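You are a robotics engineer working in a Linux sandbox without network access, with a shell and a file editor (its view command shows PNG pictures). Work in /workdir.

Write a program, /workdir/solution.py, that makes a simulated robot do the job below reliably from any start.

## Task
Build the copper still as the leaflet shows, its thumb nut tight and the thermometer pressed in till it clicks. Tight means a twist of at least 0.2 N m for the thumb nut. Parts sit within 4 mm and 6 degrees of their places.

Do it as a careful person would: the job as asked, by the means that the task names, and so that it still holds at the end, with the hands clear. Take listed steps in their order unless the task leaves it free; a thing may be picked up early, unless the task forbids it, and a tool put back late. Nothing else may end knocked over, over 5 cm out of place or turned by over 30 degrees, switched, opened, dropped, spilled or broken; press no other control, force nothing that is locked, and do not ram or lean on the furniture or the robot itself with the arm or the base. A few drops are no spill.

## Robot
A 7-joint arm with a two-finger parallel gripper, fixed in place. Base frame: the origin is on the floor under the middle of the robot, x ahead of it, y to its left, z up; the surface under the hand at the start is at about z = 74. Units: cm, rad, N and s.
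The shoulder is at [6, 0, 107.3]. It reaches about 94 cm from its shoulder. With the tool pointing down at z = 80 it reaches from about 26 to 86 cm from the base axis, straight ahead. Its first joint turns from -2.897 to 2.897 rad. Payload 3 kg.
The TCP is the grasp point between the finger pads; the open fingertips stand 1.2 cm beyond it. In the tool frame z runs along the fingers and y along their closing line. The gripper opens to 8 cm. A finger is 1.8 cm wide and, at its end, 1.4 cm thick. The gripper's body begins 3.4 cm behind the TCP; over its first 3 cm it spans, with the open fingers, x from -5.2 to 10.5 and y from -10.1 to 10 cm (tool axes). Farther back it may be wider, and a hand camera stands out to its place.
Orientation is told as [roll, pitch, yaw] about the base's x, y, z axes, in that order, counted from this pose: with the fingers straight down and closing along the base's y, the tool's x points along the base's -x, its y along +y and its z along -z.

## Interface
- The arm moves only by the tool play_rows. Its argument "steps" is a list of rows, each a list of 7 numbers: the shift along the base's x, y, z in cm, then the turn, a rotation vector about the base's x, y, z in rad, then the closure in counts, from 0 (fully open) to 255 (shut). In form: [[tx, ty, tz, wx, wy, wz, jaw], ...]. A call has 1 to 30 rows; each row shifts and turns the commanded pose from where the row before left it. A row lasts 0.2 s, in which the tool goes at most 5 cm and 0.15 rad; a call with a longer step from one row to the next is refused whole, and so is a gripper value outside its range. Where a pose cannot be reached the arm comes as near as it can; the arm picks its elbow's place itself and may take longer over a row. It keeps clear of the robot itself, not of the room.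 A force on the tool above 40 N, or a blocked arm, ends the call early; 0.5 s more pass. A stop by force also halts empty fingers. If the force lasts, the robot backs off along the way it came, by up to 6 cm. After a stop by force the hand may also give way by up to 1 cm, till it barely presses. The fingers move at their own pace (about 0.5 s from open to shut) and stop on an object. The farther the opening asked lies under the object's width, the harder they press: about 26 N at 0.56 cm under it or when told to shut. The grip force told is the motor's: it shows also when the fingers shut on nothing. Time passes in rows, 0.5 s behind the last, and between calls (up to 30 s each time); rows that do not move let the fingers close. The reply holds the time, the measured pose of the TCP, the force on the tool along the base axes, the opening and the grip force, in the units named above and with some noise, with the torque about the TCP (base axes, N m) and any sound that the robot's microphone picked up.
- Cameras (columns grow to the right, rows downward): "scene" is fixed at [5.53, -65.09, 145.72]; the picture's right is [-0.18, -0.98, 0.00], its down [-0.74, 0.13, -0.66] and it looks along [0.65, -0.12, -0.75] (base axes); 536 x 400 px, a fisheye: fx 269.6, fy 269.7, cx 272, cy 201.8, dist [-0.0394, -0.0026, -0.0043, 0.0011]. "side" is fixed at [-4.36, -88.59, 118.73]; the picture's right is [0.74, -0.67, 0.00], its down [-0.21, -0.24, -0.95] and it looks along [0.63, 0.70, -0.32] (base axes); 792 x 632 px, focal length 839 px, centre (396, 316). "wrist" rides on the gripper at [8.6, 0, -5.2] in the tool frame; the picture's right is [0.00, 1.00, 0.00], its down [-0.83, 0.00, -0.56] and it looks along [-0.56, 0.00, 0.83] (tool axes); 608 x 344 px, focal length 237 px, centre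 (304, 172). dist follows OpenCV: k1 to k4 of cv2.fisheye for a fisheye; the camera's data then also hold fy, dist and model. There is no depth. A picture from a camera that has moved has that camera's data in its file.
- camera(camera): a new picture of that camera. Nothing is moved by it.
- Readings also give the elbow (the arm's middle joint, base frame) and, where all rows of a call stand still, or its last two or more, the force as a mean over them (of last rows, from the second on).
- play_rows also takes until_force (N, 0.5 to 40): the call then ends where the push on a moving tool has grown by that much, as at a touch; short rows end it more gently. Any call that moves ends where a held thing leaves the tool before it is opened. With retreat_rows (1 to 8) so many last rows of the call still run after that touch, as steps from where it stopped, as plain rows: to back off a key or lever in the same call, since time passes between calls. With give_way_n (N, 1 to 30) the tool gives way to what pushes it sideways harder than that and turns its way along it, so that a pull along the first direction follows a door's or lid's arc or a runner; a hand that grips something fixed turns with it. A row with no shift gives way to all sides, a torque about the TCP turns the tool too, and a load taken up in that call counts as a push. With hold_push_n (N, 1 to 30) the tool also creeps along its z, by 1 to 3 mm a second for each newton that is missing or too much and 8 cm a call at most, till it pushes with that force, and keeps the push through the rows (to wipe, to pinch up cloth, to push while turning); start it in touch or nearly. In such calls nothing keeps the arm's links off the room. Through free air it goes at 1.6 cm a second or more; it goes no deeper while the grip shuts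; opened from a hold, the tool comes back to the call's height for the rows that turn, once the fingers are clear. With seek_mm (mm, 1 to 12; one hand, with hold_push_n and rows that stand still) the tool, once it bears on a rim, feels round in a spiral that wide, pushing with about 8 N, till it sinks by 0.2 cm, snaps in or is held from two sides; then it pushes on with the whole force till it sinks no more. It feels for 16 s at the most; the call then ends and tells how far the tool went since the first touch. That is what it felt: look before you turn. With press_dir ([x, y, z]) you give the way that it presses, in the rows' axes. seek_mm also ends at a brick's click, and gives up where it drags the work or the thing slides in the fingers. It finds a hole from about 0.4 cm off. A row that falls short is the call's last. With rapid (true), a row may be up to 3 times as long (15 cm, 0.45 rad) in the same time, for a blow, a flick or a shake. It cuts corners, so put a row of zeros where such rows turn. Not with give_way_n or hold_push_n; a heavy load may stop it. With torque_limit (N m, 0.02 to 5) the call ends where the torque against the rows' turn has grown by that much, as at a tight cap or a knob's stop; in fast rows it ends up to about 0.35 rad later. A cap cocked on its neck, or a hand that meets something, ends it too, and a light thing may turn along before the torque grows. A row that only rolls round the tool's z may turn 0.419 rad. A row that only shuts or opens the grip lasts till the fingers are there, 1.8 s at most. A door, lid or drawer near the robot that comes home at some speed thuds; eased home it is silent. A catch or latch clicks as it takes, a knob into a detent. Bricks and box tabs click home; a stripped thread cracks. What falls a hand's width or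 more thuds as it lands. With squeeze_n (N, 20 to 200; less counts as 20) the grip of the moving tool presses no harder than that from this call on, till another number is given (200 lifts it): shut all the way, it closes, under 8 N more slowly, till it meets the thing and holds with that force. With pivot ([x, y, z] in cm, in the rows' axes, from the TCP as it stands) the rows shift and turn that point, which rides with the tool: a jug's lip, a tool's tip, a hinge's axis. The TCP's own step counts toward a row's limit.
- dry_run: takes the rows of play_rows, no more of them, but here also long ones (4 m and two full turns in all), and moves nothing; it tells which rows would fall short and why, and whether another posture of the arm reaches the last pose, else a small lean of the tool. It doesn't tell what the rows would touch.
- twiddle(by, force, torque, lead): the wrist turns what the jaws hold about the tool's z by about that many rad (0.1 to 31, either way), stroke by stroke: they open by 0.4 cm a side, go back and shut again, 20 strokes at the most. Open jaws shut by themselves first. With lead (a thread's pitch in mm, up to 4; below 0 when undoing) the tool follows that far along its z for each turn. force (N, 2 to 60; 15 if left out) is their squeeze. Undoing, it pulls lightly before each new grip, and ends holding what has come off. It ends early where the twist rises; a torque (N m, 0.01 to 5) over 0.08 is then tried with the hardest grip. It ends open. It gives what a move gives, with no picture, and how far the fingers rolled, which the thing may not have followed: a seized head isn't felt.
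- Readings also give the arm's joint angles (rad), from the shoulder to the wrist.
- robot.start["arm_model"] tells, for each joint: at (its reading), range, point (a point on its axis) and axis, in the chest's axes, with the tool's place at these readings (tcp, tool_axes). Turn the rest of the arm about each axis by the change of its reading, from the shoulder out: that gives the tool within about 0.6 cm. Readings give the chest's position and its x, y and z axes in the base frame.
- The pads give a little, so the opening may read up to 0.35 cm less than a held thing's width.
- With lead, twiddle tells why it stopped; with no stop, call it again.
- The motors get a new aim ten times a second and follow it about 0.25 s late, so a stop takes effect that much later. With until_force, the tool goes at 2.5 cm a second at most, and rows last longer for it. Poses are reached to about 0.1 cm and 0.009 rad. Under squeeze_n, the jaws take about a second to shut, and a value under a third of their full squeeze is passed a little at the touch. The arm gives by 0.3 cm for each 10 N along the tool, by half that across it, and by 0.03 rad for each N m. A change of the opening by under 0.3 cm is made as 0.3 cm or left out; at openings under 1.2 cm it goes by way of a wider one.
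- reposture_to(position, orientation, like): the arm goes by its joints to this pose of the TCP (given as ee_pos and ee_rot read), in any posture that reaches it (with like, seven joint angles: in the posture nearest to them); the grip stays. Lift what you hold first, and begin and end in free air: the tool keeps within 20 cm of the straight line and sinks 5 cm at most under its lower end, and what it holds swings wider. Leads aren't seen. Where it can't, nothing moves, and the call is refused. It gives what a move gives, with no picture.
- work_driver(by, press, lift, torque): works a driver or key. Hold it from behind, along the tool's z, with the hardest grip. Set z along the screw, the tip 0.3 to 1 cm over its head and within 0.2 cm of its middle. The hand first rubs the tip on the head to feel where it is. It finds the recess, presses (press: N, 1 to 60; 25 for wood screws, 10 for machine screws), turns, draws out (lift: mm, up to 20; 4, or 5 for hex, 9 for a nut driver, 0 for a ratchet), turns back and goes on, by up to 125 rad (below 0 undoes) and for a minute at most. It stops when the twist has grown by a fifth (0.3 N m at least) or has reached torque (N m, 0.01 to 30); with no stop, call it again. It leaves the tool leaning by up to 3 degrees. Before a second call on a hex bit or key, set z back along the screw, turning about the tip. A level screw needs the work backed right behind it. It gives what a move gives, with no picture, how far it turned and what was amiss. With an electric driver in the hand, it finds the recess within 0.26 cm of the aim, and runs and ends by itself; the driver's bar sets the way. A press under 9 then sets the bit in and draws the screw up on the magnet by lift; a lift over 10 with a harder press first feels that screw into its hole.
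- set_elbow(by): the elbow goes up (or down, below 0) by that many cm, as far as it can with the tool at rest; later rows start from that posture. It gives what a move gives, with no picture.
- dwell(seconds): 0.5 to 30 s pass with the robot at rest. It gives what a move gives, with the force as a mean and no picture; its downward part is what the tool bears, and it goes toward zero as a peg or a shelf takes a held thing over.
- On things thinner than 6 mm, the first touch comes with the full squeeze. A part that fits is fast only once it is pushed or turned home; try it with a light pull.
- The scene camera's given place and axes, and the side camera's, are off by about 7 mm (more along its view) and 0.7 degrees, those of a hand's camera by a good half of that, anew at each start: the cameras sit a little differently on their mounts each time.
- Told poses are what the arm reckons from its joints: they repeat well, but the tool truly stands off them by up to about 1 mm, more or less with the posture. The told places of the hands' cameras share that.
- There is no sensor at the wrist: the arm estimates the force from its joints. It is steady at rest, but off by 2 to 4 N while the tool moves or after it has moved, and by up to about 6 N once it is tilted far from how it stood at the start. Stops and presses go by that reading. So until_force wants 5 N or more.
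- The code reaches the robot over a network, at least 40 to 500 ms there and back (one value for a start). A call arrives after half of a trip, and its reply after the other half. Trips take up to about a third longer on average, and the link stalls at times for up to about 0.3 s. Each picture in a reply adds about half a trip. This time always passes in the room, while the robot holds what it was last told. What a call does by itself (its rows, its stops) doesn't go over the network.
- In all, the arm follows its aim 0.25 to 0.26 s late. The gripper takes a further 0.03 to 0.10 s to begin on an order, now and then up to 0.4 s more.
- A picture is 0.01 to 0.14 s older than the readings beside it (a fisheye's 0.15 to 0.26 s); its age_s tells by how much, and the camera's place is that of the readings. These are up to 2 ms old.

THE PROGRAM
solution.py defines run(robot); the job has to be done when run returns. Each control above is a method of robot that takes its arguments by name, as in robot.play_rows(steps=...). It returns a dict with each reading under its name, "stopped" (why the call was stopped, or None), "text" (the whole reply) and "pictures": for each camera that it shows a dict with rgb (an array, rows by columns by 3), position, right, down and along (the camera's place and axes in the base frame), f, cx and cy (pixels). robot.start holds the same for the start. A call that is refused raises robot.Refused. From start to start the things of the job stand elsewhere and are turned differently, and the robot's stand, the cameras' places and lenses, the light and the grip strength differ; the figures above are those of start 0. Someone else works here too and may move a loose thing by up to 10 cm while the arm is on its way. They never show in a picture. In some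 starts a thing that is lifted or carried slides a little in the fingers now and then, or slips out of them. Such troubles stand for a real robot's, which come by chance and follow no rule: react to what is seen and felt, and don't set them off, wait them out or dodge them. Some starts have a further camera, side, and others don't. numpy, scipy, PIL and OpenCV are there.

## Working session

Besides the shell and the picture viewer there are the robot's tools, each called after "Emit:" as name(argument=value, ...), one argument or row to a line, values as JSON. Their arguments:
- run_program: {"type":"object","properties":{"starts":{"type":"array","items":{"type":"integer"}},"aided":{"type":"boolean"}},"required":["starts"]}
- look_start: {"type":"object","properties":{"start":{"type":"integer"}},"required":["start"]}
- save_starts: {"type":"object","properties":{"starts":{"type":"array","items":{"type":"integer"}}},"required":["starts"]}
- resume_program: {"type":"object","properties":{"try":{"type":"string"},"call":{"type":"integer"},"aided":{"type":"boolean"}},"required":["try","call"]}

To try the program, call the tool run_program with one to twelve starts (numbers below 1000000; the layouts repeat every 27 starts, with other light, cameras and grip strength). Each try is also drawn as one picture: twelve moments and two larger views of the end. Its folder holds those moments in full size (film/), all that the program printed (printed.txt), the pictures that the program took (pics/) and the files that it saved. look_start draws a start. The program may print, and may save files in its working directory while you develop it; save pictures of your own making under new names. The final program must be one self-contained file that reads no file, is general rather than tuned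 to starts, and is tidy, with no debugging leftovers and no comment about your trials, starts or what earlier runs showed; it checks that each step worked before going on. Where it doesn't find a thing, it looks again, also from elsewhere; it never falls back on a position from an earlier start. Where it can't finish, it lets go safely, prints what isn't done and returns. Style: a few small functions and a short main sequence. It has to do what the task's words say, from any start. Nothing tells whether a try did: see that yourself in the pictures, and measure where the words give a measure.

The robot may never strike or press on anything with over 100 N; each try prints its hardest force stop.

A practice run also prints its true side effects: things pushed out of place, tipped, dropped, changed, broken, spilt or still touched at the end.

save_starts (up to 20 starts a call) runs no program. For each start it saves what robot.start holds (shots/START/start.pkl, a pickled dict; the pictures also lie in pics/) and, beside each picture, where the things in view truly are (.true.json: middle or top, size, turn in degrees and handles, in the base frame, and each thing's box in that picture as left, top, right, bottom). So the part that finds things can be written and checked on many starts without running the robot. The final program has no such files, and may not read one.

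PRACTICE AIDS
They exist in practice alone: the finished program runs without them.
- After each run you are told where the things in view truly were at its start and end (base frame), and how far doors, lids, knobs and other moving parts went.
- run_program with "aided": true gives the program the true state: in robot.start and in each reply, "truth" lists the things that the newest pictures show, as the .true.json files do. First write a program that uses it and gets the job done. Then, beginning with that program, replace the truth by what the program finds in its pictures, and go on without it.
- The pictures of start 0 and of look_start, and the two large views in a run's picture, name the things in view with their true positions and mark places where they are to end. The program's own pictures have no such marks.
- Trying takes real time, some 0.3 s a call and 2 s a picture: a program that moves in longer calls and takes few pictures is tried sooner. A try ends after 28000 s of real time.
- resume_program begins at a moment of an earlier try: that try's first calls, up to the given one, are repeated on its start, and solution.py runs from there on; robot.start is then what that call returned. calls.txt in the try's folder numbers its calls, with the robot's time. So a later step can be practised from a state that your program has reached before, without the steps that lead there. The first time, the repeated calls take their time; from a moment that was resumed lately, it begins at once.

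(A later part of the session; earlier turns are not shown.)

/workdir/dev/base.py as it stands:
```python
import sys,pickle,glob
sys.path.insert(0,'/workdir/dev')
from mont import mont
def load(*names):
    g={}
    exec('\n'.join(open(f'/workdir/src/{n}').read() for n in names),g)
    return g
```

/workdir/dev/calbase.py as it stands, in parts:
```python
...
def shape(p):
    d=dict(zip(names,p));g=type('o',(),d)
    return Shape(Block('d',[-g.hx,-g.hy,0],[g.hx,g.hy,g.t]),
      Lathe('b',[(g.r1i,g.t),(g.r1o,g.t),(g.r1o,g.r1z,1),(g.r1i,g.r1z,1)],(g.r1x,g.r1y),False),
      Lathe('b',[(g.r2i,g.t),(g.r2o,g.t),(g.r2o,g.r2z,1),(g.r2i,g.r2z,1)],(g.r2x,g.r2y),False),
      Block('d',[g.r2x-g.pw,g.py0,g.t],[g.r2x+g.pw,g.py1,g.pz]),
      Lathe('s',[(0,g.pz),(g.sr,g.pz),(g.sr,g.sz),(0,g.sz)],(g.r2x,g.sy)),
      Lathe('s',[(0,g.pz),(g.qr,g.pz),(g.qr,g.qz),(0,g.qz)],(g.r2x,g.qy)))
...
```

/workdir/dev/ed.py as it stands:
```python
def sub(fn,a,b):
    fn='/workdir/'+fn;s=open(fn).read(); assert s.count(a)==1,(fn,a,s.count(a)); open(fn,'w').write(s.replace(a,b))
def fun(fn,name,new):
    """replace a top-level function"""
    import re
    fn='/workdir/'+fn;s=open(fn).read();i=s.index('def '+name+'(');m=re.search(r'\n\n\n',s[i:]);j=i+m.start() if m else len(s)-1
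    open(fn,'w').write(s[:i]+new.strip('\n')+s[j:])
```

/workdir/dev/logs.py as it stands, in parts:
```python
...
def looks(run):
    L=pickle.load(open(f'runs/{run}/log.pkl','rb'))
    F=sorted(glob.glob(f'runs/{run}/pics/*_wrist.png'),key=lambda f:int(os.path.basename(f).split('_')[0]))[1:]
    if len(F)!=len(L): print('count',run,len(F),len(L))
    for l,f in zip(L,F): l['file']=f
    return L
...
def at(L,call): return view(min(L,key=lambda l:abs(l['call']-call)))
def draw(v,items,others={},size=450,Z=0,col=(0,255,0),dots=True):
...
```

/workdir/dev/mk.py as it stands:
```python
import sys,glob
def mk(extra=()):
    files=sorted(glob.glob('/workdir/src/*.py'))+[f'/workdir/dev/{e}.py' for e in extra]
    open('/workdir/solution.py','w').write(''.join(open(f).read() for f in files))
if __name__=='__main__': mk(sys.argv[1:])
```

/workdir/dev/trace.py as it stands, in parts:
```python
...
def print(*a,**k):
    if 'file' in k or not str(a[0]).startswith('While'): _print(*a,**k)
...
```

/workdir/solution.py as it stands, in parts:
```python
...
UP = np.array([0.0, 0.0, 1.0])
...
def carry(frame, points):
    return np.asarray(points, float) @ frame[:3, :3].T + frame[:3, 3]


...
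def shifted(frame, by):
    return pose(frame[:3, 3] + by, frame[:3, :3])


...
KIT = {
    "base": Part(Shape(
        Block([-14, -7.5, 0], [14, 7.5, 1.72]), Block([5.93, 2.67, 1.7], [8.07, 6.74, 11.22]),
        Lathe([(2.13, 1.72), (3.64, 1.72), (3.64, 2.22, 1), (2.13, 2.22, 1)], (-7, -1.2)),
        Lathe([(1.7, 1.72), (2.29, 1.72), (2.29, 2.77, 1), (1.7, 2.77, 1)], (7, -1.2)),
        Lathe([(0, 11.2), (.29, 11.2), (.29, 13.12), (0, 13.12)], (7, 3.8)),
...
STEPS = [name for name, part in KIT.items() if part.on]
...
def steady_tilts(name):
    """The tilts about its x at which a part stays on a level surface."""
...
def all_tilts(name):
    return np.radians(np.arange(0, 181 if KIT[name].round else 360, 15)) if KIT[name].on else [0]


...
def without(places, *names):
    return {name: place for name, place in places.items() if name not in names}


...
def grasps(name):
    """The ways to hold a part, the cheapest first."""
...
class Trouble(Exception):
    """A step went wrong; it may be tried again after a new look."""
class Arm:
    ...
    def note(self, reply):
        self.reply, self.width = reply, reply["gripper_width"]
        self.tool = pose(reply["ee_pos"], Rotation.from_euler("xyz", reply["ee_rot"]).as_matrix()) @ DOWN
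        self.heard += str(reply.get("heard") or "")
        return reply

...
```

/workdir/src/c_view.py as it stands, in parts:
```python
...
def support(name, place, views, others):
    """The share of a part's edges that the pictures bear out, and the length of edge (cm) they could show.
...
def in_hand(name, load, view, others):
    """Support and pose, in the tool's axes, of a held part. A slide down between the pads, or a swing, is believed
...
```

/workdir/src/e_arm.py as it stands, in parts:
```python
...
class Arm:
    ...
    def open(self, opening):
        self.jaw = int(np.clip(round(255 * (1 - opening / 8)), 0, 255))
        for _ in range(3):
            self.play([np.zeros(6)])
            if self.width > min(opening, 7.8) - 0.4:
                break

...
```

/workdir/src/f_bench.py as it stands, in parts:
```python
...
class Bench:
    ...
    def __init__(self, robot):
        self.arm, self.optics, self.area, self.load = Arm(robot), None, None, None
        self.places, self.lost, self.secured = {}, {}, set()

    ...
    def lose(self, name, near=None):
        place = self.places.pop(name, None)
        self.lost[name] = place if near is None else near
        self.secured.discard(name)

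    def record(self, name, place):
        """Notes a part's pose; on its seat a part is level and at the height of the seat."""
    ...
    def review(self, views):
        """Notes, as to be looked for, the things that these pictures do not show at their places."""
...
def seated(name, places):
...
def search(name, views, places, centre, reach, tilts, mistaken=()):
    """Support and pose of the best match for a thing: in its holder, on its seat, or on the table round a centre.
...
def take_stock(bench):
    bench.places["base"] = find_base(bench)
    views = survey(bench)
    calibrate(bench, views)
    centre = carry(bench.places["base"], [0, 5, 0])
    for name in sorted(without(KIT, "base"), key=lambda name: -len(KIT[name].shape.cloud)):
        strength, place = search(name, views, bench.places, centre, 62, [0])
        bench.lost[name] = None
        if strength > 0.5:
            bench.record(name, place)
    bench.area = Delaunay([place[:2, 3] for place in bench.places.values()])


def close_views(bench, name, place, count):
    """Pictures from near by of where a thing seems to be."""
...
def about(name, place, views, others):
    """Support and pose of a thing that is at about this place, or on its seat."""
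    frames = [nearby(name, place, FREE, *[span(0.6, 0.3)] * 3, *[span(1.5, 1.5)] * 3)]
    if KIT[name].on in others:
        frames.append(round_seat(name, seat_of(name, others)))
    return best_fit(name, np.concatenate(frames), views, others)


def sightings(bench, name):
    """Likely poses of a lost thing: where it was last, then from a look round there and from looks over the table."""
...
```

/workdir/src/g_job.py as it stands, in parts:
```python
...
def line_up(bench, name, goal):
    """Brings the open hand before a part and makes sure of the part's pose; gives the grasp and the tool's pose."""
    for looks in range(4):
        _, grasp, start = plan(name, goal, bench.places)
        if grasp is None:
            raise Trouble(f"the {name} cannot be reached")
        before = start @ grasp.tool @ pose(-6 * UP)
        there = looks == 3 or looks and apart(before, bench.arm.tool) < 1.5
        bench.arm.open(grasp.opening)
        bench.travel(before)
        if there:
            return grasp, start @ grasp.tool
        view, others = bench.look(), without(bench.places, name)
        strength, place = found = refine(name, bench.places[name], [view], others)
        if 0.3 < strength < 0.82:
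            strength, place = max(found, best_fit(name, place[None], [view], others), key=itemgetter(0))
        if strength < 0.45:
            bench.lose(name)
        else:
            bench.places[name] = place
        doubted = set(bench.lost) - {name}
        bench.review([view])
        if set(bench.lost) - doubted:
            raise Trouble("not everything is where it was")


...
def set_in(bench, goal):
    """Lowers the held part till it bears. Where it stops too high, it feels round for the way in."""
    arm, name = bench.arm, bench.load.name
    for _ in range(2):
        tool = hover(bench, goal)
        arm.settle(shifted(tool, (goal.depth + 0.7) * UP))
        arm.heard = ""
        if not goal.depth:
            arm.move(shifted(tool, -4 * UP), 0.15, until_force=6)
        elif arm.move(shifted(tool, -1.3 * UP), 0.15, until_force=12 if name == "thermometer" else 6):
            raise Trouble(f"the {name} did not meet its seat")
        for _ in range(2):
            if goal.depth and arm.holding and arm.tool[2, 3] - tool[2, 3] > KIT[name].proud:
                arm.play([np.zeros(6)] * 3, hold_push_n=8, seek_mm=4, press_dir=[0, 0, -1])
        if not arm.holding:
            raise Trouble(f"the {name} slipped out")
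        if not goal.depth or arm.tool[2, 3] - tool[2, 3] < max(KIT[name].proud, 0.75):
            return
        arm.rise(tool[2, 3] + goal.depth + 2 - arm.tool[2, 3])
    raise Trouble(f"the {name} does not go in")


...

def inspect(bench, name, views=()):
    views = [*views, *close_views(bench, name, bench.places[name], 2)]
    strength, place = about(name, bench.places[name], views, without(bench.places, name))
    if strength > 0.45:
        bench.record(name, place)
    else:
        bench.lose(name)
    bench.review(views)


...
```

```bash
cd /workdir && export OMP_NUM_THREADS=1 OPENBLAS_NUM_THREADS=1; python - <<'E'
import glob,numpy as np,collections
D=collections.defaultdict(list);A=collections.defaultdict(list)
for f in glob.glob('runs/02[245]_*/trace.txt'):
    first=None
    for l in open(f):
        w=l.split()
        if len(w)>5 and w[3]=='cal': first=w[0]
        if len(w)>5 and w[3]=='search' and w[0]==first: D[w[4]].append(float(w[5]))
        if len(w)>5 and w[3]=='about' and 'err' in l:
            e=np.array(l.split('err [')[1].split(']')[0].split(),float)
            if np.abs(e).max()<0.45: A[w[4]].append(float(w[5]))
for n in D: print(n,np.sort(D[n])[:5],np.median(D[n]),'| about',np.sort(A[n])[:4],len(A[n]) and np.median(A[n]))
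E
cat > /tmp/t.py <<'E'
import sys;sys.path.insert(0,'/workdir/dev')
from logs import *
L=looks('025_start153');v=at(L,763);l=v.l;p=v.tool@l['load'][1]
s,h=in_hand('neck',l['load'][1],v,l['places']);print(s,h[:3,3]-l['load'][1][:3,3],support('neck',p,[v],l['places']))
a=[draw(v,{'neck':p},l['places'],400),draw(v,{'neck':v.tool@h},l['places'],400)]
L=looks('025_start114');v=at(L,92);a.append(draw(v,{'board':at(L,110).l['places']['board']},{},400))
cv2.imwrite('/tmp/a.png',np.hstack(a))
E
python /tmp/t.py; grep -E "board" runs/025_start114/trace.txt | cut -c1-150 | head -12
```

```text
board [0.32 0.38 0.48 0.6  0.61] 0.7 | about [0.55 0.55 0.59] 0.55
leaflet [0.73 0.75 0.75 0.75 0.77] 0.83 | about [] 0
pot [0.86 0.86 0.87 0.87 0.87] 0.92 | about [0.86 0.88 0.88 0.88] 0.9
jacket [0.78 0.79 0.8  0.81 0.81] 0.85 | about [0.8  0.81 0.81 0.82] 0.87
stove [0.56 0.57 0.69 0.76 0.8 ] 0.83 | about [0.58 0.7  0.71 0.71] 0.76
column [0.65 0.72 0.79 0.79 0.81] 0.84 | about [0.82 0.86 0.87 0.87] 0.91
coil [0.68 0.71 0.73 0.74 0.75] 0.82 | about [0.61 0.61 0.65 0.65] 0.72
head [0.79 0.8  0.8  0.81 0.82] 0.85 | about [0.77 0.79 0.79 0.81] 0.84
bracket [0.36 0.43 0.5  0.75 0.78] 0.85 | about [0.78 0.81 0.81 0.81] 0.88
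neck [0.3  0.37 0.6  0.65 0.78] 0.84 | about [0.49 0.54 0.61 0.62] 0.79
bottle [0.79 0.8  0.81 0.82 0.83] 0.88 | about [0.66 0.71 0.71 0.72] 0.8
basket [0.76 0.77 0.79 0.8  0.81] 0.85 | about [0.64 0.66 0.66 0.7 ] 0.785
seal [0.8  0.83 0.85 0.85 0.86] 0.91 | about [0.83 0.83 0.84 0.84] 0.91
burner [0.53 0.62 0.63 0.65 0.65] 0.73 | about [0.69 0.7  0.7  0.71] 0.76
thermometer [0.66 0.71 0.77 0.85 0.86] 0.9 | about [0.71 0.76 0.8  0.81] 0.88
nut [0.76 0.78 0.84 0.84 0.85] 0.9 | about [0.81 0.81 0.81 0.82] 0.9
0.6866578588046292 [ 0.  0. -0.] (np.float64(0.6858276488837851), 31.0)
  45   72s   7c refine board 0.31 [0.19 0.77 0.  ] err [-0.36  1.27  0.  ] tilt 0/0 yaw 88/-90.0
  45   72s   8c refine board 0.48 [ 0.45 -0.15  0.  ] err [-0.1   0.35  0.  ] tilt 0/0 yaw -90/-90.0
  45   72s   8c search board 0.48 [ 66.9  -40.15  74.  ] 0 False
  65  129s  34c refine board 0.29 [ 0.13 -0.68  0.  ] err [ 5.55 -0.23  0.  ] tilt 0/0 yaw 90/-90.0
  65  129s  34c refine board 0.25 [-1.57 -0.08  0.  ] err [3.86 0.37 0.  ] tilt 0/0 yaw -93/-90.0
  65  129s  34c search board 0.31 [ 72.43 -40.05  74.  ] 0 err [5.43 0.45 0.  ] tilt 0/0 yaw 89/-90.0
  65  129s  36c refine board 0.29 [ 0.13 -0.68  0.  ] err [ 5.55 -0.23  0.  ] tilt 0/0 yaw 90/-90.0
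  65  129s  36c refine board 0.25 [-1.57 -0.08  0.  ] err [3.86 0.37 0.  ] tilt 0/0 yaw -93/-90.0
  65  129s  36c search board 0.31 [ 72.43 -40.05  74.  ] 0 err [5.43 0.45 0.  ] tilt 0/0 yaw 89/-90.0
  83  159s  39c refine board 0.61 [-0.31 -0.33  0.  ] err [-0.04  0.14  0.  ] tilt 0/0 yaw -90/-90.0
  83  159s  40c refine board 0.33 [-0.47 -0.08  0.  ] err [-0.21  0.39  0.  ] tilt 0/0 yaw 88/-90.0
  83  159s  40c search board 0.61 [ 66.96 -40.36  74.  ] 0 err [-0.04  0.14  0.  ] tilt 0/0 yaw -90/-90.0
```

View /tmp/a.png

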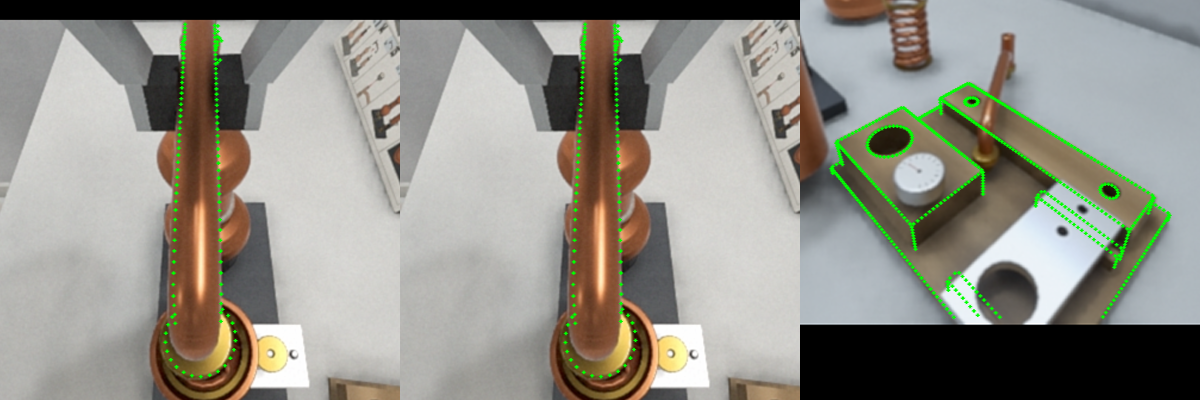

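```bash
cd /workdir && cat > /tmp/e.py <<'E'
import sys;sys.path.insert(0,'/workdir/dev')
from ed import *
sub('src/g_job.py','shifted(tool, -1.3 * UP), 0.15','shifted(tool, -2 * UP), 0.15')
fun('src/f_bench.py','locate','''
def examine(bench, name, rough, views):
    """Notes the pose in which near pictures show a thing, at about a rough pose or resting close by; whether they do."""
    others, centre = without(bench.places, name), carry(rough, KIT[name].shape.middle)
    strength, place = guess = about(name, rough, views, others)
    for tilts in (steady_tilts(name), all_tilts(name)):
        if strength < 0.7 or not seated(name, {**others, name: place}):
            found = search(name, views, others, centre, 4, tilts)
            strength, place = guess if guess[0] > found[0] + 0.06 else found
        if strength > 0.57 or strength > 0.45 and (not KIT[name].on or seated(name, {**others, name: place})):
            bench.record(name, place)
            bench.examined.add(name)
            return True
    return False


def locate(bench, name):
    """Finds a lost thing, and makes sure of it from near by."""
    if not any(examine(bench, name, rough, close_views(bench, name, rough, 3)) for rough in sightings(bench, name)):
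        raise Trouble(f"the {name} was not found")
''')
sub('src/f_bench.py','self.places, self.lost, self.secured = {}, {}, set()','self.places, self.lost, self.examined, self.secured = {}, {}, set(), set()')
sub('src/f_bench.py','''        bench.lost[name] = None
        if strength > 0.5:
            bench.record(name, place)
''','''        bench.lost[name] = place if strength > 0.35 else None
        if strength > (0.6 if KIT[name].on else 0.45):
            bench.record(name, place)
''')
fun('src/g_job.py','inspect','''
def inspect(bench, name, views=()):
    views = [*views, *close_views(bench, name, bench.places[name], 2)]
    if not examine(bench, name, bench.places[name], views):
        bench.lose(name)
    bench.review(views)
''')
sub('src/g_job.py','''        if strength < 0.45:
            bench.lose(name)''','''        if strength < (0.45 if name in bench.examined else 0.65):
            bench.lose(name)''')
E
python /tmp/e.py
cat > dev/sab.py <<'E'


# ---------------- development only: forced drops
import sys as _sys
_RNG=[None];_DROP={}
def _sab(spy,name,kw):
    b=_B[0]
    if _RNG[0] is None:
        _RNG[0]=np.random.default_rng(int(abs(sum(spy.start['ee_pos']))*1000+spy.start['pictures']['wrist']['rgb'].sum())%2**31)
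        for n in _RNG[0].choice(STEPS,4,replace=False): _DROP[str(n)]=_RNG[0].choice(['lift','way'])
        say('SAB plan',_DROP)
    if name!='play_rows' or not b.load or b.load.name not in _DROP: return kw
    fr=_sys._getframe(2);names=[]
    while fr: names.append(fr.f_code.co_name);fr=fr.f_back
    if 'travel' not in names or 'settle' in names: return kw
    rows=kw['steps'];k=0 if _DROP.pop(b.load.name)=='lift' else int(_RNG[0].integers(1,len(rows)+1))
    if k: spy._r.play_rows(steps=rows[:k])
    spy._r.play_rows(steps=[[0,0,0,0,0,0,int(max(0,255*(1-(b.arm.width+1.5)/8)))]]*4)
    spy._r.play_rows(steps=[[0,0,1.5,0,0,0,int(max(0,255*(1-(b.arm.width+1.5)/8)))]]*2)
    r=b.arm.note(spy._r.play_rows(steps=[[0,0,0,0,0,0,255]]))
    say('SAB drop',b.load.name,k,len(rows),r['ee_pos'],r['gripper_width'])
    raise Trouble('dropped')
SABOTAGE=_sab
E
python dev/mk.py truth trace sab; export OMP_NUM_THREADS=1; python -c "
import importlib.util as u;s=u.spec_from_file_location('s','solution.py');m=u.module_from_spec(s);s.loader.exec_module(m);print([len(m.grasps('coil'))],m.grasps('coil')[0].tool[:3,3])"; rm -f trace.txt
```

```text
[126] [ 0.    0.   12.72]
```

Emit:
run_program(
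  starts=[162,163,165,166,169,170,172,176,177,179,181,186],
  aided=true,
)

```text
start 162: the program ran to its end; ended at 1988 s after 968 calls; force stops 0; side effects: none; picture: runs/031_start162/film.png
truly, at the start (base frame, cm): spirit burner middle [69.8, 34.0, 75.7], turned -166.0 degrees; stove ring middle [42.6, 26.8, 76.5], turned 94.0 degrees; boiler pot middle [72.4, 12.3, 77.7], turned -88.0 degrees; seal ring middle [42.2, 8.7, 74.7], turned 59.0 degrees; herb column middle [67.3, 23.7, 77.0], turned 119.0 degrees; lavender basket middle [70.8, -1.4, 77.1], turned -99.0 degrees; onion head middle [79.3, -12.1, 77.9], turned 104.0 degrees; receiver bottle middle [49.2, -44.5, 77.9], turned -117.0 degrees; cooler bracket middle [64.9, -48.5, 76.4], turned -91.0 degrees; cooler jacket middle [50.9, -52.0, 79.9], turned 176.0 degrees; cooling coil middle [82.8, -44.6, 80.6], turned 76.0 degrees; swan neck middle [80.5, -27.8, 76.7], turned -180.0 degrees; thumb nut middle [54.0, -32.6, 74.8], turned 5.0 degrees; thermometer middle [62.6, -40.4, 77.7], turned -91.0 degrees; still base middle [56.5, -10.0, 80.6], turned -90.0 degrees
truly, at the end (base frame, cm): spirit burner middle [55.2, -2.9, 77.5], turned 10.0 degrees; stove ring middle [55.4, -3.0, 78.3], turned 48.0 degrees; boiler pot middle [55.3, -3.0, 83.9], turned -105.0 degrees; seal ring middle [55.3, -2.9, 87.6], turned 45.0 degrees; herb column middle [55.3, -2.9, 90.1], turned 103.0 degrees; lavender basket middle [55.3, -3.0, 91.8], turned -99.0 degrees; onion head middle [55.3, -2.9, 95.8], turned 119.0 degrees; receiver bottle middle [55.3, -16.9, 79.7], turned 7.0 degrees; cooler bracket middle [58.1, -17.0, 85.7], turned -90.0 degrees; cooler jacket middle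 [55.2, -17.0, 89.8], turned 176.0 degrees; cooling coil middle [55.2, -16.9, 93.2], turned 91.0 degrees; swan neck middle [55.2, -10.0, 101.1], turned -91.0 degrees; thumb nut middle [60.3, -17.0, 86.9], turned 3.0 degrees; thermometer middle [55.3, -3.0, 104.1], turned -105.0 degrees; still base middle [56.5, -10.0, 80.6], turned -90.0 degrees
The still is built.

start 163: the program ran to its end; ended at 2279 s after 1107 calls; force stops 0; side effects: none; picture: runs/031_start163/film.png
truly, at the start (base frame, cm): spirit burner middle [63.3, 41.0, 75.7], turned 102.0 degrees; stove ring middle [88.9, -3.5, 76.5], turned -82.0 degrees; boiler pot middle [72.3, 20.4, 77.7], turned -12.0 degrees; seal ring middle [47.1, 14.1, 74.7], turned 75.0 degrees; herb column middle [71.1, 35.2, 77.0], turned -122.0 degrees; lavender basket middle [84.6, 7.7, 77.1], turned 111.0 degrees; onion head middle [84.7, 38.3, 77.9], turned 38.0 degrees; receiver bottle middle [81.1, -12.5, 77.9], turned -22.0 degrees; cooler bracket middle [67.2, -43.3, 76.4], turned -98.0 degrees; cooler jacket middle [54.3, -25.3, 79.9], turned 102.0 degrees; cooling coil middle [79.4, -3.1, 80.6], turned 3.0 degrees; swan neck middle [86.5, -25.8, 76.7], turned -22.0 degrees; thumb nut middle [54.7, -2.6, 74.8], turned -117.0 degrees; thermometer middle [65.9, -35.0, 77.7], turned -98.0 degrees; still base middle [66.5, -5.0, 80.6], turned -90.0 degrees
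truly, at the end (base frame, cm): spirit burner middle [65.4, 1.9, 77.5], turned 117.0 degrees; stove ring middle [65.4, 2.0, 78.3], turned -65.0 degrees; boiler pot middle [65.4, 2.0, 83.9], turned -27.0 degrees; seal ring middle [65.4, 2.1, 87.6], turned 46.0 degrees; herb column middle [65.4, 2.1, 90.1], turned -153.0 degrees; lavender basket middle [65.3, 2.2, 91.8], turned 95.0 degrees; onion head middle [65.4, 2.1, 95.8], turned -164.0 degrees; receiver bottle middle [65.3, -12.0, 79.7], turned -22.0 degrees; cooler bracket middle [68.1, -12.0, 85.7], turned -91.0 degrees; cooler jacket middle [65.3, -12.0, 89.8], turned 102.0 degrees; cooling coil middle [65.4, -12.0, 93.2], turned 1.0 degrees; swan neck middle [65.4, -5.0, 101.1], turned -90.0 degrees; thumb nut middle [70.3, -12.0, 86.9], turned -161.0 degrees; thermometer middle [108.7, -3.2, 75.6], turned -72.0 degrees
truly, parts that move: dial turns from 0 (shut) to 355 (open) degrees: 0 at the start, 0 to 0 on the way, 0 at the end
Not done: thermometer

start 165: the program ran to its end; ended at 1444 s after 882 calls; force stops 0; side effects: none; picture: runs/031_start165/film.png
truly, at the start (base frame, cm): spirit burner middle [44.8, 9.3, 75.7], turned 95.0 degrees; stove ring middle [61.7, 13.1, 76.5], turned -74.0 degrees; boiler pot middle [73.5, -5.6, 77.7], turned -21.0 degrees; seal ring middle [50.0, 16.8, 74.7], turned 86.0 degrees; herb column middle [72.9, 13.8, 77.0], turned -86.0 degrees; lavender basket middle [69.4, 35.0, 77.1], turned 87.0 degrees; onion head middle [60.1, 26.1, 77.9], turned 94.0 degrees; receiver bottle middle [79.4, -21.7, 77.9], turned 174.0 degrees; cooler bracket middle [71.5, -44.2, 76.4], turned -79.0 degrees; cooler jacket middle [44.5,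 -32.3, 79.9], turned 131.0 degrees; cooling coil middle [41.4, -13.7, 80.6], turned -45.0 degrees; swan neck middle [82.4, -15.1, 76.7], turned 0.0 degrees; thumb nut middle [52.3, -42.4, 74.8], turned 146.0 degrees; thermometer middle [67.6, -36.7, 77.7], turned -79.0 degrees; still base middle [56.5, -10.0, 80.6], turned -90.0 degrees; still leaflet middle [91.8, 26.4, 87.3], turned -88.0 degrees
truly, at the end (base frame, cm): spirit burner middle [55.4, -2.9, 77.5], turned 80.0 degrees; stove ring middle [55.4, -3.0, 78.3], turned -105.0 degrees; boiler pot middle [55.4, -2.9, 83.9], turned -21.0 degrees; seal ring middle [55.3, -3.0, 87.6], turned 41.0 degrees; herb column middle [55.3, -2.9, 90.1], turned -91.0 degrees; lavender basket middle [55.3, -3.0, 91.8], turned 71.0 degrees; onion head middle [55.3, -2.9, 95.8], turned 64.0 degrees; receiver bottle middle [55.4, -16.9, 79.7], turned -22.0 degrees; cooler bracket middle [58.2, -16.9, 85.7], turned -90.0 degrees; cooler jacket middle [55.3, -17.0, 89.8], turned 131.0 degrees; cooling coil middle [55.3, -17.0, 93.2], turned -45.0 degrees; swan neck middle [55.3, -9.9, 101.1], turned -90.0 degrees; thumb nut middle [60.4, -17.0, 86.9], turned 122.0 degrees; thermometer middle [55.3, -2.9, 104.1], turned -91.0 degrees; still base middle [56.6, -10.0, 80.6], turned -90.0 degrees
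truly, parts that move: dial turns from 0 (shut) to 355 (open) degrees: 0 at the start, 0 to 0 on the way, 0 at the end
The still is built.

start 166: the program ran to its end; ended at 1033 s after 505 calls; force stops 0; side effects: none; picture: runs/031_start166/film.png
truly, at the start (base frame, cm): spirit burner middle [36.0, 20.2, 75.7], turned -30.0 degrees; stove ring middle [63.6, 30.4, 76.5], turned -17.0 degrees; boiler pot middle [73.0, 14.6, 77.7], turned 176.0 degrees; seal ring middle [40.9, 10.8, 74.7], turned 156.0 degrees; herb column middle [77.1, 31.5, 77.0], turned -128.0 degrees; lavender basket middle [67.7, 49.2, 77.1], turned -16.0 degrees; onion head middle [56.0, 43.8, 77.9], turned 62.0 degrees; receiver bottle middle [54.3, -21.8, 77.9], turned -72.0 degrees; cooler bracket middle [71.9, -31.9, 76.4], turned -97.0 degrees; cooler jacket middle [47.1, -22.7, 79.9], turned -70.0 degrees; cooling coil middle [53.8, -37.8, 80.6], turned -11.0 degrees; swan neck middle [77.5, -5.0, 76.7], turned -147.0 degrees; thumb nut middle [62.1, -30.7, 74.8], turned 168.0 degrees; thermometer middle [70.5, -23.6, 77.7], turned -97.0 degrees; still base middle [56.5, 0.0, 80.6], turned -90.0 degrees
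truly, at the end (base frame, cm): spirit burner middle [55.3, 7.0, 77.5], turned -76.0 degrees; stove ring middle [55.3, 7.0, 78.3], turned -31.0 degrees; boiler pot middle [55.3, 7.0, 83.9], turned 176.0 degrees; seal ring middle [55.3, 6.9, 87.6], turned 152.0 degrees; herb column middle [55.2, 6.9, 90.1], turned -128.0 degrees; lavender basket middle [55.2, 7.0, 91.8], turned -45.0 degrees; onion head middle [55.2, 7.0, 95.8], turned 31.0 degrees; receiver bottle middle [64.3, -16.2, 75.5], turned -80.0 degrees; cooler bracket middle [71.9, -31.9, 76.4], turned -97.0 degrees; cooler jacket middle [47.1, -22.7, 79.9], turned -70.0 degrees; cooling coil middle [53.8, -37.8, 80.6], turned -11.0 degrees; swan neck middle [77.5, -5.0, 76.7], turned -147.0 degrees; thumb nut middle [62.1, -30.7, 74.8], turned 168.0 degrees; thermometer middle [70.5, -23.6, 77.7], turned -97.0 degrees
truly, parts that move: dial turns from 0 (shut) to 355 (open) degrees: 0 at the start, 0 to 0 on the way, 0 at the end
Not done: bottle, bracket, nut, jacket, coil, neck, thermometer

start 169: the program ran to its end; ended at 1389 s after 782 calls; force stops 0; side effects: none; picture: runs/031_start169/film.png
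truly, at the start (base frame, cm): spirit burner middle [83.1, 7.7, 75.7], turned -3.0 degrees; stove ring middle [78.6, -9.2, 76.5], turned -5.0 degrees; boiler pot middle [76.0, 22.9, 77.7], turned -114.0 degrees; seal ring middle [48.9, 27.0, 74.7], turned -46.0 degrees; herb column middle [39.6, 0.5, 77.0], turned -10.0 degrees; lavender basket middle [80.4, 40.5, 77.1], turned -115.0 degrees; onion head middle [71.3, 40.3, 77.9], turned -6.0 degrees; receiver bottle middle [46.9, -28.2, 77.9], turned -137.0 degrees; cooler bracket middle [67.3, -43.9, 76.4], turned -92.0 degrees; cooler jacket middle [84.7, -38.6, 79.9], turned -69.0 degrees; cooling coil middle [78.6, -20.7, 80.6], turned 53.0 degrees; swan neck middle [57.6, -37.2, 76.7], turned -85.0 degrees; thumb nut middle [42.8, -20.7, 74.8], turned 154.0 degrees; thermometer middle [65.2, -35.7, 77.7], turned -92.0 degrees; still base middle [61.5, -5.0, 80.6], turned -90.0 degrees
truly, at the end (base frame, cm): spirit burner middle [60.3, 2.0, 77.5], turned -3.0 degrees; stove ring middle [60.3, 2.1, 78.3], turned 10.0 degrees; boiler pot middle [60.3, 2.0, 83.9], turned -129.0 degrees; seal ring middle [60.3, 1.9, 87.6], turned -60.0 degrees; herb column middle [60.3, 1.9, 90.1], turned -11.0 degrees; lavender basket middle [60.3, 2.0, 91.8], turned -146.0 degrees; onion head middle [60.2, 1.9, 95.8], turned -36.0 degrees; receiver bottle middle [60.4, -12.1, 79.7], turned 118.0 degrees; cooler bracket middle [63.1, -12.0, 85.7], turned -90.0 degrees; cooler jacket middle [61.6, -25.1, 76.9], turned 125.0 degrees; cooling coil middle [78.6, -20.7, 80.6], turned 53.0 degrees; swan neck middle [57.3, -39.6, 76.7], turned -81.0 degrees; thumb nut middle [65.3, -12.0, 86.9], turned 146.0 degrees; thermometer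 middle [65.2, -35.7, 77.7], turned -92.0 degrees
truly, parts that move: dial turns from 0 (shut) to 355 (open) degrees: 0 at the start, 0 to 0 on the way, 0 at the end
Not done: jacket, coil, neck, thermometer

start 170: the program ran to its end; ended at 2083 s after 1020 calls; force stops 0; side effects: none; picture: runs/031_start170/film.png
truly, at the start (base frame, cm): spirit burner middle [77.1, 6.9, 75.7], turned -1.0 degrees; stove ring middle [56.2, 27.6, 76.5], turned -95.0 degrees; boiler pot middle [69.2, 30.5, 77.7], turned -98.0 degrees; seal ring middle [58.2, 39.4, 74.7], turned 87.0 degrees; herb column middle [42.1, 39.2, 77.0], turned -11.0 degrees; lavender basket middle [66.0, 0.9, 77.1], turned 125.0 degrees; onion head middle [64.4, 52.4, 77.9], turned 174.0 degrees; receiver bottle middle [33.0, 3.7, 77.9], turned 173.0 degrees; cooler bracket middle [56.4, -29.3, 76.4], turned -88.0 degrees; cooler jacket middle [75.3, -19.5, 79.9], turned 72.0 degrees; cooling coil middle [66.5, -39.7, 80.6], turned 12.0 degrees; swan neck middle [46.2, -34.8, 76.7], turned 98.0 degrees; thumb nut middle [40.2, -32.4, 74.8], turned -116.0 degrees; thermometer middle [53.8, -21.3, 77.7], turned -88.0 degrees; parts board middle [58.7, -22.8, 75.7], turned -88.0 degrees; still base middle [51.5, 5.0, 80.6], turned -90.0 degrees
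truly, at the end (base frame, cm): spirit burner middle [50.2, 12.0, 77.5], turned 43.0 degrees; stove ring middle [50.3, 12.1, 78.3], turned -94.0 degrees; boiler pot middle [50.3, 12.0, 83.9], turned -113.0 degrees; seal ring middle [50.4, 12.0, 87.6], turned 57.0 degrees; herb column middle [50.5, 12.0, 90.1], turned -41.0 degrees; lavender basket middle [50.4, 12.1, 91.8], turned 151.0 degrees; onion head middle [50.4, 12.0, 95.8], turned 58.0 degrees; receiver bottle middle [50.2, -2.0, 79.7], turned 9.0 degrees; cooler bracket middle [53.1, -1.9, 85.7], turned -91.0 degrees; cooler jacket middle [50.2, -1.9, 89.8], turned 40.0 degrees; cooling coil middle [50.3, -2.0, 93.2], turned 43.0 degrees; swan neck middle [50.4, 5.0, 101.1], turned -90.0 degrees; thumb nut middle [55.3, -2.0, 86.9], turned -145.0 degrees; thermometer middle [50.5, 12.0, 104.1], turned -15.0 degrees; still base middle [51.5, 5.0, 80.6], turned -90.0 degrees
The still is built.

start 172: the program ran to its end; ended at 1557 s after 911 calls; force stops 0; side effects: none; picture: runs/031_start172/film.png
truly, at the start (base frame, cm): spirit burner middle [74.7, -1.9, 75.7], turned 138.0 degrees; stove ring middle [87.1, 11.5, 76.5], turned 49.0 degrees; boiler pot middle [79.8, 25.0, 77.7], turned -90.0 degrees; seal ring middle [53.5, 22.5, 74.7], turned 9.0 degrees; herb column middle [64.5, 43.2, 77.0], turned -132.0 degrees; lavender basket middle [65.3, 34.3, 77.1], turned -158.0 degrees; onion head middle [68.3, 23.6, 77.9], turned -5.0 degrees; receiver bottle middle [72.3, -13.9, 77.9], turned 91.0 degrees; cooler bracket middle [67.8, -36.6, 76.4], turned -90.0 degrees; cooler jacket middle [83.6, -8.6, 79.9], turned -79.0 degrees; cooling coil middle [43.5, -32.2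, 80.6], turned 14.0 degrees; swan neck middle [68.9, -46.1, 76.7], turned -153.0 degrees; thumb nut middle [87.5, -19.4, 74.8], turned 87.0 degrees; thermometer middle [65.4, -28.5, 77.7], turned -90.0 degrees
truly, at the end (base frame, cm): spirit burner middle [60.3, 7.0, 77.5], turned 84.0 degrees; stove ring middle [60.3, 6.9, 78.3], turned 83.0 degrees; boiler pot middle [60.3, 6.9, 83.9], turned -105.0 degrees; seal ring middle [60.4, 7.0, 87.6], turned 12.0 degrees; herb column middle [60.4, 7.0, 90.1], turned -177.0 degrees; lavender basket middle [60.3, 6.9, 91.8], turned 174.0 degrees; onion head middle [60.3, 6.9, 95.8], turned -19.0 degrees; receiver bottle middle [60.3, -7.1, 79.7], turned -27.0 degrees; cooler bracket middle [63.1, -7.1, 85.7], turned -90.0 degrees; cooler jacket middle [60.4, -7.1, 89.8], turned -124.0 degrees; cooling coil middle [60.4, -7.2, 93.2], turned 59.0 degrees; swan neck middle [60.4, -0.1, 101.1], turned -90.0 degrees; thumb nut middle [65.3, -7.0, 86.9], turned -168.0 degrees; thermometer middle [60.4, 6.9, 104.1], turned -15.0 degrees; still base middle [61.5, 0.0, 80.6], turned -90.0 degrees
truly, parts that move: dial turns from 0 (shut) to 355 (open) degrees: 0 at the start, 0 to 0 on the way, 0 at the end
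The still is built.

start 176: the program ran to its end; ended at 1448 s after 840 calls; force stops 0; side effects: none; picture: runs/031_start176/film.png
truly, at the start (base frame, cm): spirit burner middle [39.7, 41.8, 75.7], turned -11.0 degrees; stove ring middle [64.2, 28.8, 76.5], turned -94.0 degrees; boiler pot middle [74.4, 16.7, 77.7], turned -171.0 degrees; seal ring middle [40.9, 30.9, 74.7], turned -160.0 degrees; herb column middle [57.3, 52.1, 77.0], turned 78.0 degrees; lavender basket middle [55.1, 29.8, 77.1], turned -165.0 degrees; onion head middle [67.0, 42.4, 77.9], turned 66.0 degrees; receiver bottle middle [53.0, -26.5, 77.9], turned 38.0 degrees; cooler bracket middle [65.2, -35.9, 76.4], turned -91.0 degrees; cooler jacket middle [45.4, -19.5, 79.9], turned 178.0 degrees; cooling coil middle [54.0, -16.0, 80.6], turned 123.0 degrees; swan neck middle [73.6, -3.4, 76.7], turned 108.0 degrees; thumb nut middle [85.1, -11.0, 74.8], turned 125.0 degrees; thermometer middle [62.9, -27.8, 77.7], turned -91.0 degrees; still base middle [56.5, 5.0, 80.6], turned -90.0 degrees
truly, at the end (base frame, cm): spirit burner middle [55.3, 12.0, 77.5], turned -71.0 degrees; stove ring middle [55.3, 11.9, 78.3], turned -109.0 degrees; boiler pot middle [55.4, 11.9, 83.9], turned -171.0 degrees; seal ring middle [55.3, 12.0, 87.6], turned -171.0 degrees; herb column middle [55.3, 12.0, 90.1], turned 56.0 degrees; lavender basket middle [55.4, 11.9, 91.8], turned 165.0 degrees; onion head middle [55.3, 12.0, 95.8], turned 51.0 degrees; receiver bottle middle [55.3, -2.0, 79.7], turned -46.0 degrees; cooler bracket middle [58.0, -2.1, 85.7], turned -90.0 degrees; cooler jacket middle [55.3, -2.0, 89.8], turned 133.0 degrees; cooling coil middle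 [55.3, -2.0, 93.2], turned 123.0 degrees; swan neck middle [55.4, 5.0, 101.1], turned -90.0 degrees; thumb nut middle [60.3, -2.0, 86.9], turned 55.0 degrees; thermometer middle [55.4, 11.9, 104.1], turned -16.0 degrees; still base middle [56.5, 5.0, 80.6], turned -90.0 degrees
truly, parts that move: dial turns from 0 (shut) to 355 (open) degrees: 0 at the start, 0 to 0 on the way, 0 at the end
The still is built.

start 177: the program ran to its end; ended at 1641 s after 943 calls; force stops 0; side effects: none; picture: runs/031_start177/film.png
truly, at the start (base frame, cm): spirit burner middle [77.3, 13.9, 75.7], turned 22.0 degrees; stove ring middle [59.9, 19.9, 76.5], turned 180.0 degrees; boiler pot middle [66.6, 31.3, 77.7], turned -86.0 degrees; seal ring middle [37.8, 38.8, 74.7], turned -151.0 degrees; herb column middle [48.4, 23.8, 77.0], turned -6.0 degrees; lavender basket middle [39.5, 23.1, 77.1], turned -137.0 degrees; onion head middle [56.8, 49.4, 77.9], turned -167.0 degrees; receiver bottle middle [31.6, -3.7, 77.9], turned 113.0 degrees; cooler bracket middle [59.6, -37.0, 76.4], turned -90.0 degrees; cooler jacket middle [74.4, -35.7, 79.9], turned 107.0 degrees; cooling coil middle [71.5, -11.9, 80.6], turned -39.0 degrees; swan neck middle [46.2, -24.2, 76.7], turned 96.0 degrees; thumb nut middle [41.5, -28.3, 74.8], turned -169.0 degrees; thermometer middle [57.2, -28.9, 77.7], turned -90.0 degrees
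truly, at the end (base frame, cm): spirit burner middle [50.3, 7.1, 77.5], turned -7.0 degrees; stove ring middle [50.5, 7.1, 78.3], turned -151.0 degrees; boiler pot middle [50.4, 7.1, 83.9], turned -101.0 degrees; seal ring middle [50.3, 7.1, 87.6], turned 180.0 degrees; herb column middle [50.3, 7.1, 90.1], turned -51.0 degrees; lavender basket middle [50.4, 7.2, 91.8], turned -151.0 degrees; onion head middle [50.3, 7.2, 95.8], turned 131.0 degrees; receiver bottle middle [50.3, -6.9, 79.7], turned -7.0 degrees; cooler bracket middle [53.2, -6.9, 85.7], turned -90.0 degrees; cooler jacket middle [50.3, -7.0, 89.8], turned 91.0 degrees; cooling coil middle [50.3, -6.9, 93.2], turned -39.0 degrees; swan neck middle [50.3, 0.1, 101.1], turned -90.0 degrees; thumb nut middle [55.4, -7.0, 86.9], turned 153.0 degrees; thermometer middle [57.8, -17.7, 75.5], turned 63.0 degrees; parts board middle [62.0, -30.5, 75.7], turned -90.0 degrees
truly, parts that move: dial turns from 0 (shut) to 355 (open) degrees: 0 at the start, 0 to 0 on the way, 0 at the end
Not done: thermometer

start 179: the program ran to its end; ended at 1768 s after 1069 calls; force stops 0; side effects: none; picture: runs/031_start179/film.png
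truly, at the start (base frame, cm): spirit burner middle [68.9, -7.2, 75.7], turned 109.0 degrees; stove ring middle [78.9, -7.5, 76.5], turned 99.0 degrees; boiler pot middle [74.1, 14.8, 77.7], turned -90.0 degrees; seal ring middle [42.1, 11.9, 74.7], turned -137.0 degrees; herb column middle [41.6, 21.9, 77.0], turned -69.0 degrees; lavender basket middle [76.5, 29.0, 77.1], turned -49.0 degrees; onion head middle [62.7, 12.6, 77.9], turned 7.0 degrees; receiver bottle middle [46.1, -33.0, 77.9], turned -91.0 degrees; cooler bracket middle [76.5, -49.3, 76.4], turned -63.0 degrees; cooler jacket middle [77.4, -21.8, 79.9], turned 1.0 degrees; cooling coil middle [44.1, -25.2, 80.6], turned -158.0 degrees; swan neck middle [87.8, -33.7, 76.7], turned -5.0 degrees; thumb nut middle [44.9, -47.0, 74.8], turned 17.0 degrees; thermometer middle [70.7, -43.2, 77.7], turned -63.0 degrees; still base middle [56.5, -10.0, 80.6], turned -90.0 degrees
truly, at the end (base frame, cm): spirit burner middle [55.2, -3.1, 77.5], turned -52.0 degrees; stove ring middle [55.2, -3.1, 78.3], turned 96.0 degrees; boiler pot middle [55.3, -3.1, 83.9], turned -105.0 degrees; seal ring middle [55.3, -3.2, 87.6], turned -34.0 degrees; herb column middle [55.4, -3.1, 90.1], turned -100.0 degrees; lavender basket middle [55.4, -3.1, 91.8], turned -64.0 degrees; onion head middle [55.3, -3.2, 95.8], turned -8.0 degrees; receiver bottle middle [55.3, -17.1, 79.7], turned 163.0 degrees; cooler bracket middle [58.1, -17.1, 85.7], turned -88.0 degrees; cooler jacket middle [55.3, -17.1, 89.8], turned -30.0 degrees; cooling coil middle [55.3, -17.2, 93.2], turned -160.0 degrees; swan neck middle [55.3, -10.2, 101.1], turned -90.0 degrees; thumb nut middle [60.3, -17.0, 86.9], turned 30.0 degrees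; thermometer middle [55.3, -3.2, 104.1], turned -41.0 degrees; still base middle [56.5, -10.0, 80.6], turned -90.0 degrees
truly, parts that move: dial turns from 0 (shut) to 355 (open) degrees: 0 at the start, 0 to 0 on the way, 0 at the end
The still is built.

start 181: the program ran to its end; ended at 4446 s after 1826 calls; force stops 0; side effects: none; picture: runs/031_start181/film.png
truly, at the start (base frame, cm): spirit burner middle [59.0, 34.9, 75.7], turned 36.0 degrees; stove ring middle [57.9, 13.1, 76.5], turned 158.0 degrees; boiler pot middle [72.4, -1.9, 77.7], turned 46.0 degrees; seal ring middle [40.2, 16.8, 74.7], turned -103.0 degrees; herb column middle [34.3, 30.0, 77.0], turned -84.0 degrees; lavender basket middle [65.2, 24.2, 77.1], turned 1.0 degrees; onion head middle [70.3, 35.0, 77.9], turned -15.0 degrees; receiver bottle middle [79.4, -14.3, 77.9], turned 7.0 degrees; cooler bracket middle [59.1, -44.3, 76.4], turned -97.0 degrees; cooler jacket middle [76.2, -34.2, 79.9], turned -99.0 degrees; cooling coil middle [69.9, -19.0, 80.6], turned 171.0 degrees; swan neck middle [45.9, -48.6, 76.7], turned -105.0 degrees; thumb nut middle [59.3, -54.0, 74.8], turned 156.0 degrees; thermometer middle [57.7, -36.0, 77.7], turned -97.0 degrees; still base middle [51.5, -10.0, 80.6], turned -90.0 degrees
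truly, at the end (base frame, cm): spirit burner middle [50.3, -3.0, 77.4], turned 42.0 degrees; stove ring middle [50.3, -3.1, 78.3], turned 128.0 degrees; boiler pot middle [50.3, -3.0, 83.9], turned 46.0 degrees; seal ring middle [50.3, -3.0, 87.6], turned 180.0 degrees; herb column middle [50.4, -3.0, 90.1], turned -130.0 degrees; lavender basket middle [50.4, -3.0, 91.8], turned -16.0 degrees; onion head middle [50.4, -3.0, 95.8], turned -45.0 degrees; receiver bottle middle [50.2, -17.0, 79.7], turned -113.0 degrees; cooler bracket middle [53.1, -17.0, 85.7], turned -90.0 degrees; cooler jacket middle [50.3, -17.0, 89.8], turned -114.0 degrees; cooling coil middle [50.3, -17.1, 93.2], turned 156.0 degrees; swan neck middle [49.0, -13.5, 76.6], turned 12.0 degrees; thumb nut middle [55.3, -17.0, 86.9], turned 89.0 degrees; thermometer middle [48.3, 22.1, 75.0], turned -51.0 degrees; parts board middle [62.3, -38.2, 75.7], turned -97.0 degrees
truly, parts that move: dial turns from 0 (shut) to 355 (open) degrees: 0 at the start, 0 to 0 on the way, 0 at the end
Not done: neck, thermometer

start 186: the program ran to its end; ended at 1248 s after 742 calls; force stops 0; side effects: none; picture: runs/031_start186/film.png
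truly, at the start (base frame, cm): spirit burner middle [88.1, 18.9, 75.7], turned 60.0 degrees; stove ring middle [81.5, 7.6, 76.5], turned 85.0 degrees; boiler pot middle [77.8, 31.4, 77.7], turned -119.0 degrees; seal ring middle [41.6, 32.3, 74.7], turned -26.0 degrees; herb column middle [44.6, 14.6, 77.0], turned -32.0 degrees; lavender basket middle [50.3, 45.2, 77.1], turned -173.0 degrees; onion head middle [63.4, 35.3, 77.9], turned 96.0 degrees; receiver bottle middle [44.1, -10.0, 77.9], turned 82.0 degrees; cooler bracket middle [74.7, -33.8, 76.4], turned -94.0 degrees; cooler jacket middle [76.3, -5.0, 79.9], turned -51.0 degrees; cooling coil middle [60.0, -15.0, 80.6], turned 27.0 degrees; swan neck middle [54.6, -35.1, 76.7], turned -26.0 degrees; thumb nut middle [58.9, -27.3, 74.8], turned -177.0 degrees; thermometer middle [72.9, -25.5, 77.7], turned -94.0 degrees; still base middle [61.5, 5.0, 80.6], turned -90.0 degrees
truly, at the end (base frame, cm): spirit burner middle [60.4, 12.0, 77.5], turned 65.0 degrees; stove ring middle [60.3, 12.0, 78.3], turned 84.0 degrees; boiler pot middle [60.4, 12.0, 83.9], turned -134.0 degrees; seal ring middle [60.4, 11.9, 87.6], turned -57.0 degrees; herb column middle [60.3, 11.9, 90.1], turned -31.0 degrees; lavender basket middle [60.4, 12.0, 91.8], turned 157.0 degrees; onion head middle [60.3, 11.9, 95.8], turned 85.0 degrees; receiver bottle middle [61.7, -2.1, 80.0], turned 144.0 degrees; cooler bracket middle [63.3, -2.0, 85.5], turned -91.0 degrees; cooler jacket middle [76.3, -5.0, 79.9], turned -51.0 degrees; cooling coil middle [60.0, -15.0, 80.6], turned 27.0 degrees; swan neck middle [54.6, -35.1, 76.7], turned -26.0 degrees; thumb nut middle [58.9, -27.3, 74.8], turned -177.0 degrees; thermometer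 middle [72.9, -25.5, 77.7], turned -94.0 degrees; still base middle [61.5, 5.0, 80.6], turned -90.0 degrees
truly, parts that move: dial turns from 0 (shut) to 355 (open) degrees: 0 at the start, 0 to 0 on the way, 0 at the end
Not done: bottle, bracket, nut, jacket, coil, neck, thermometer
```

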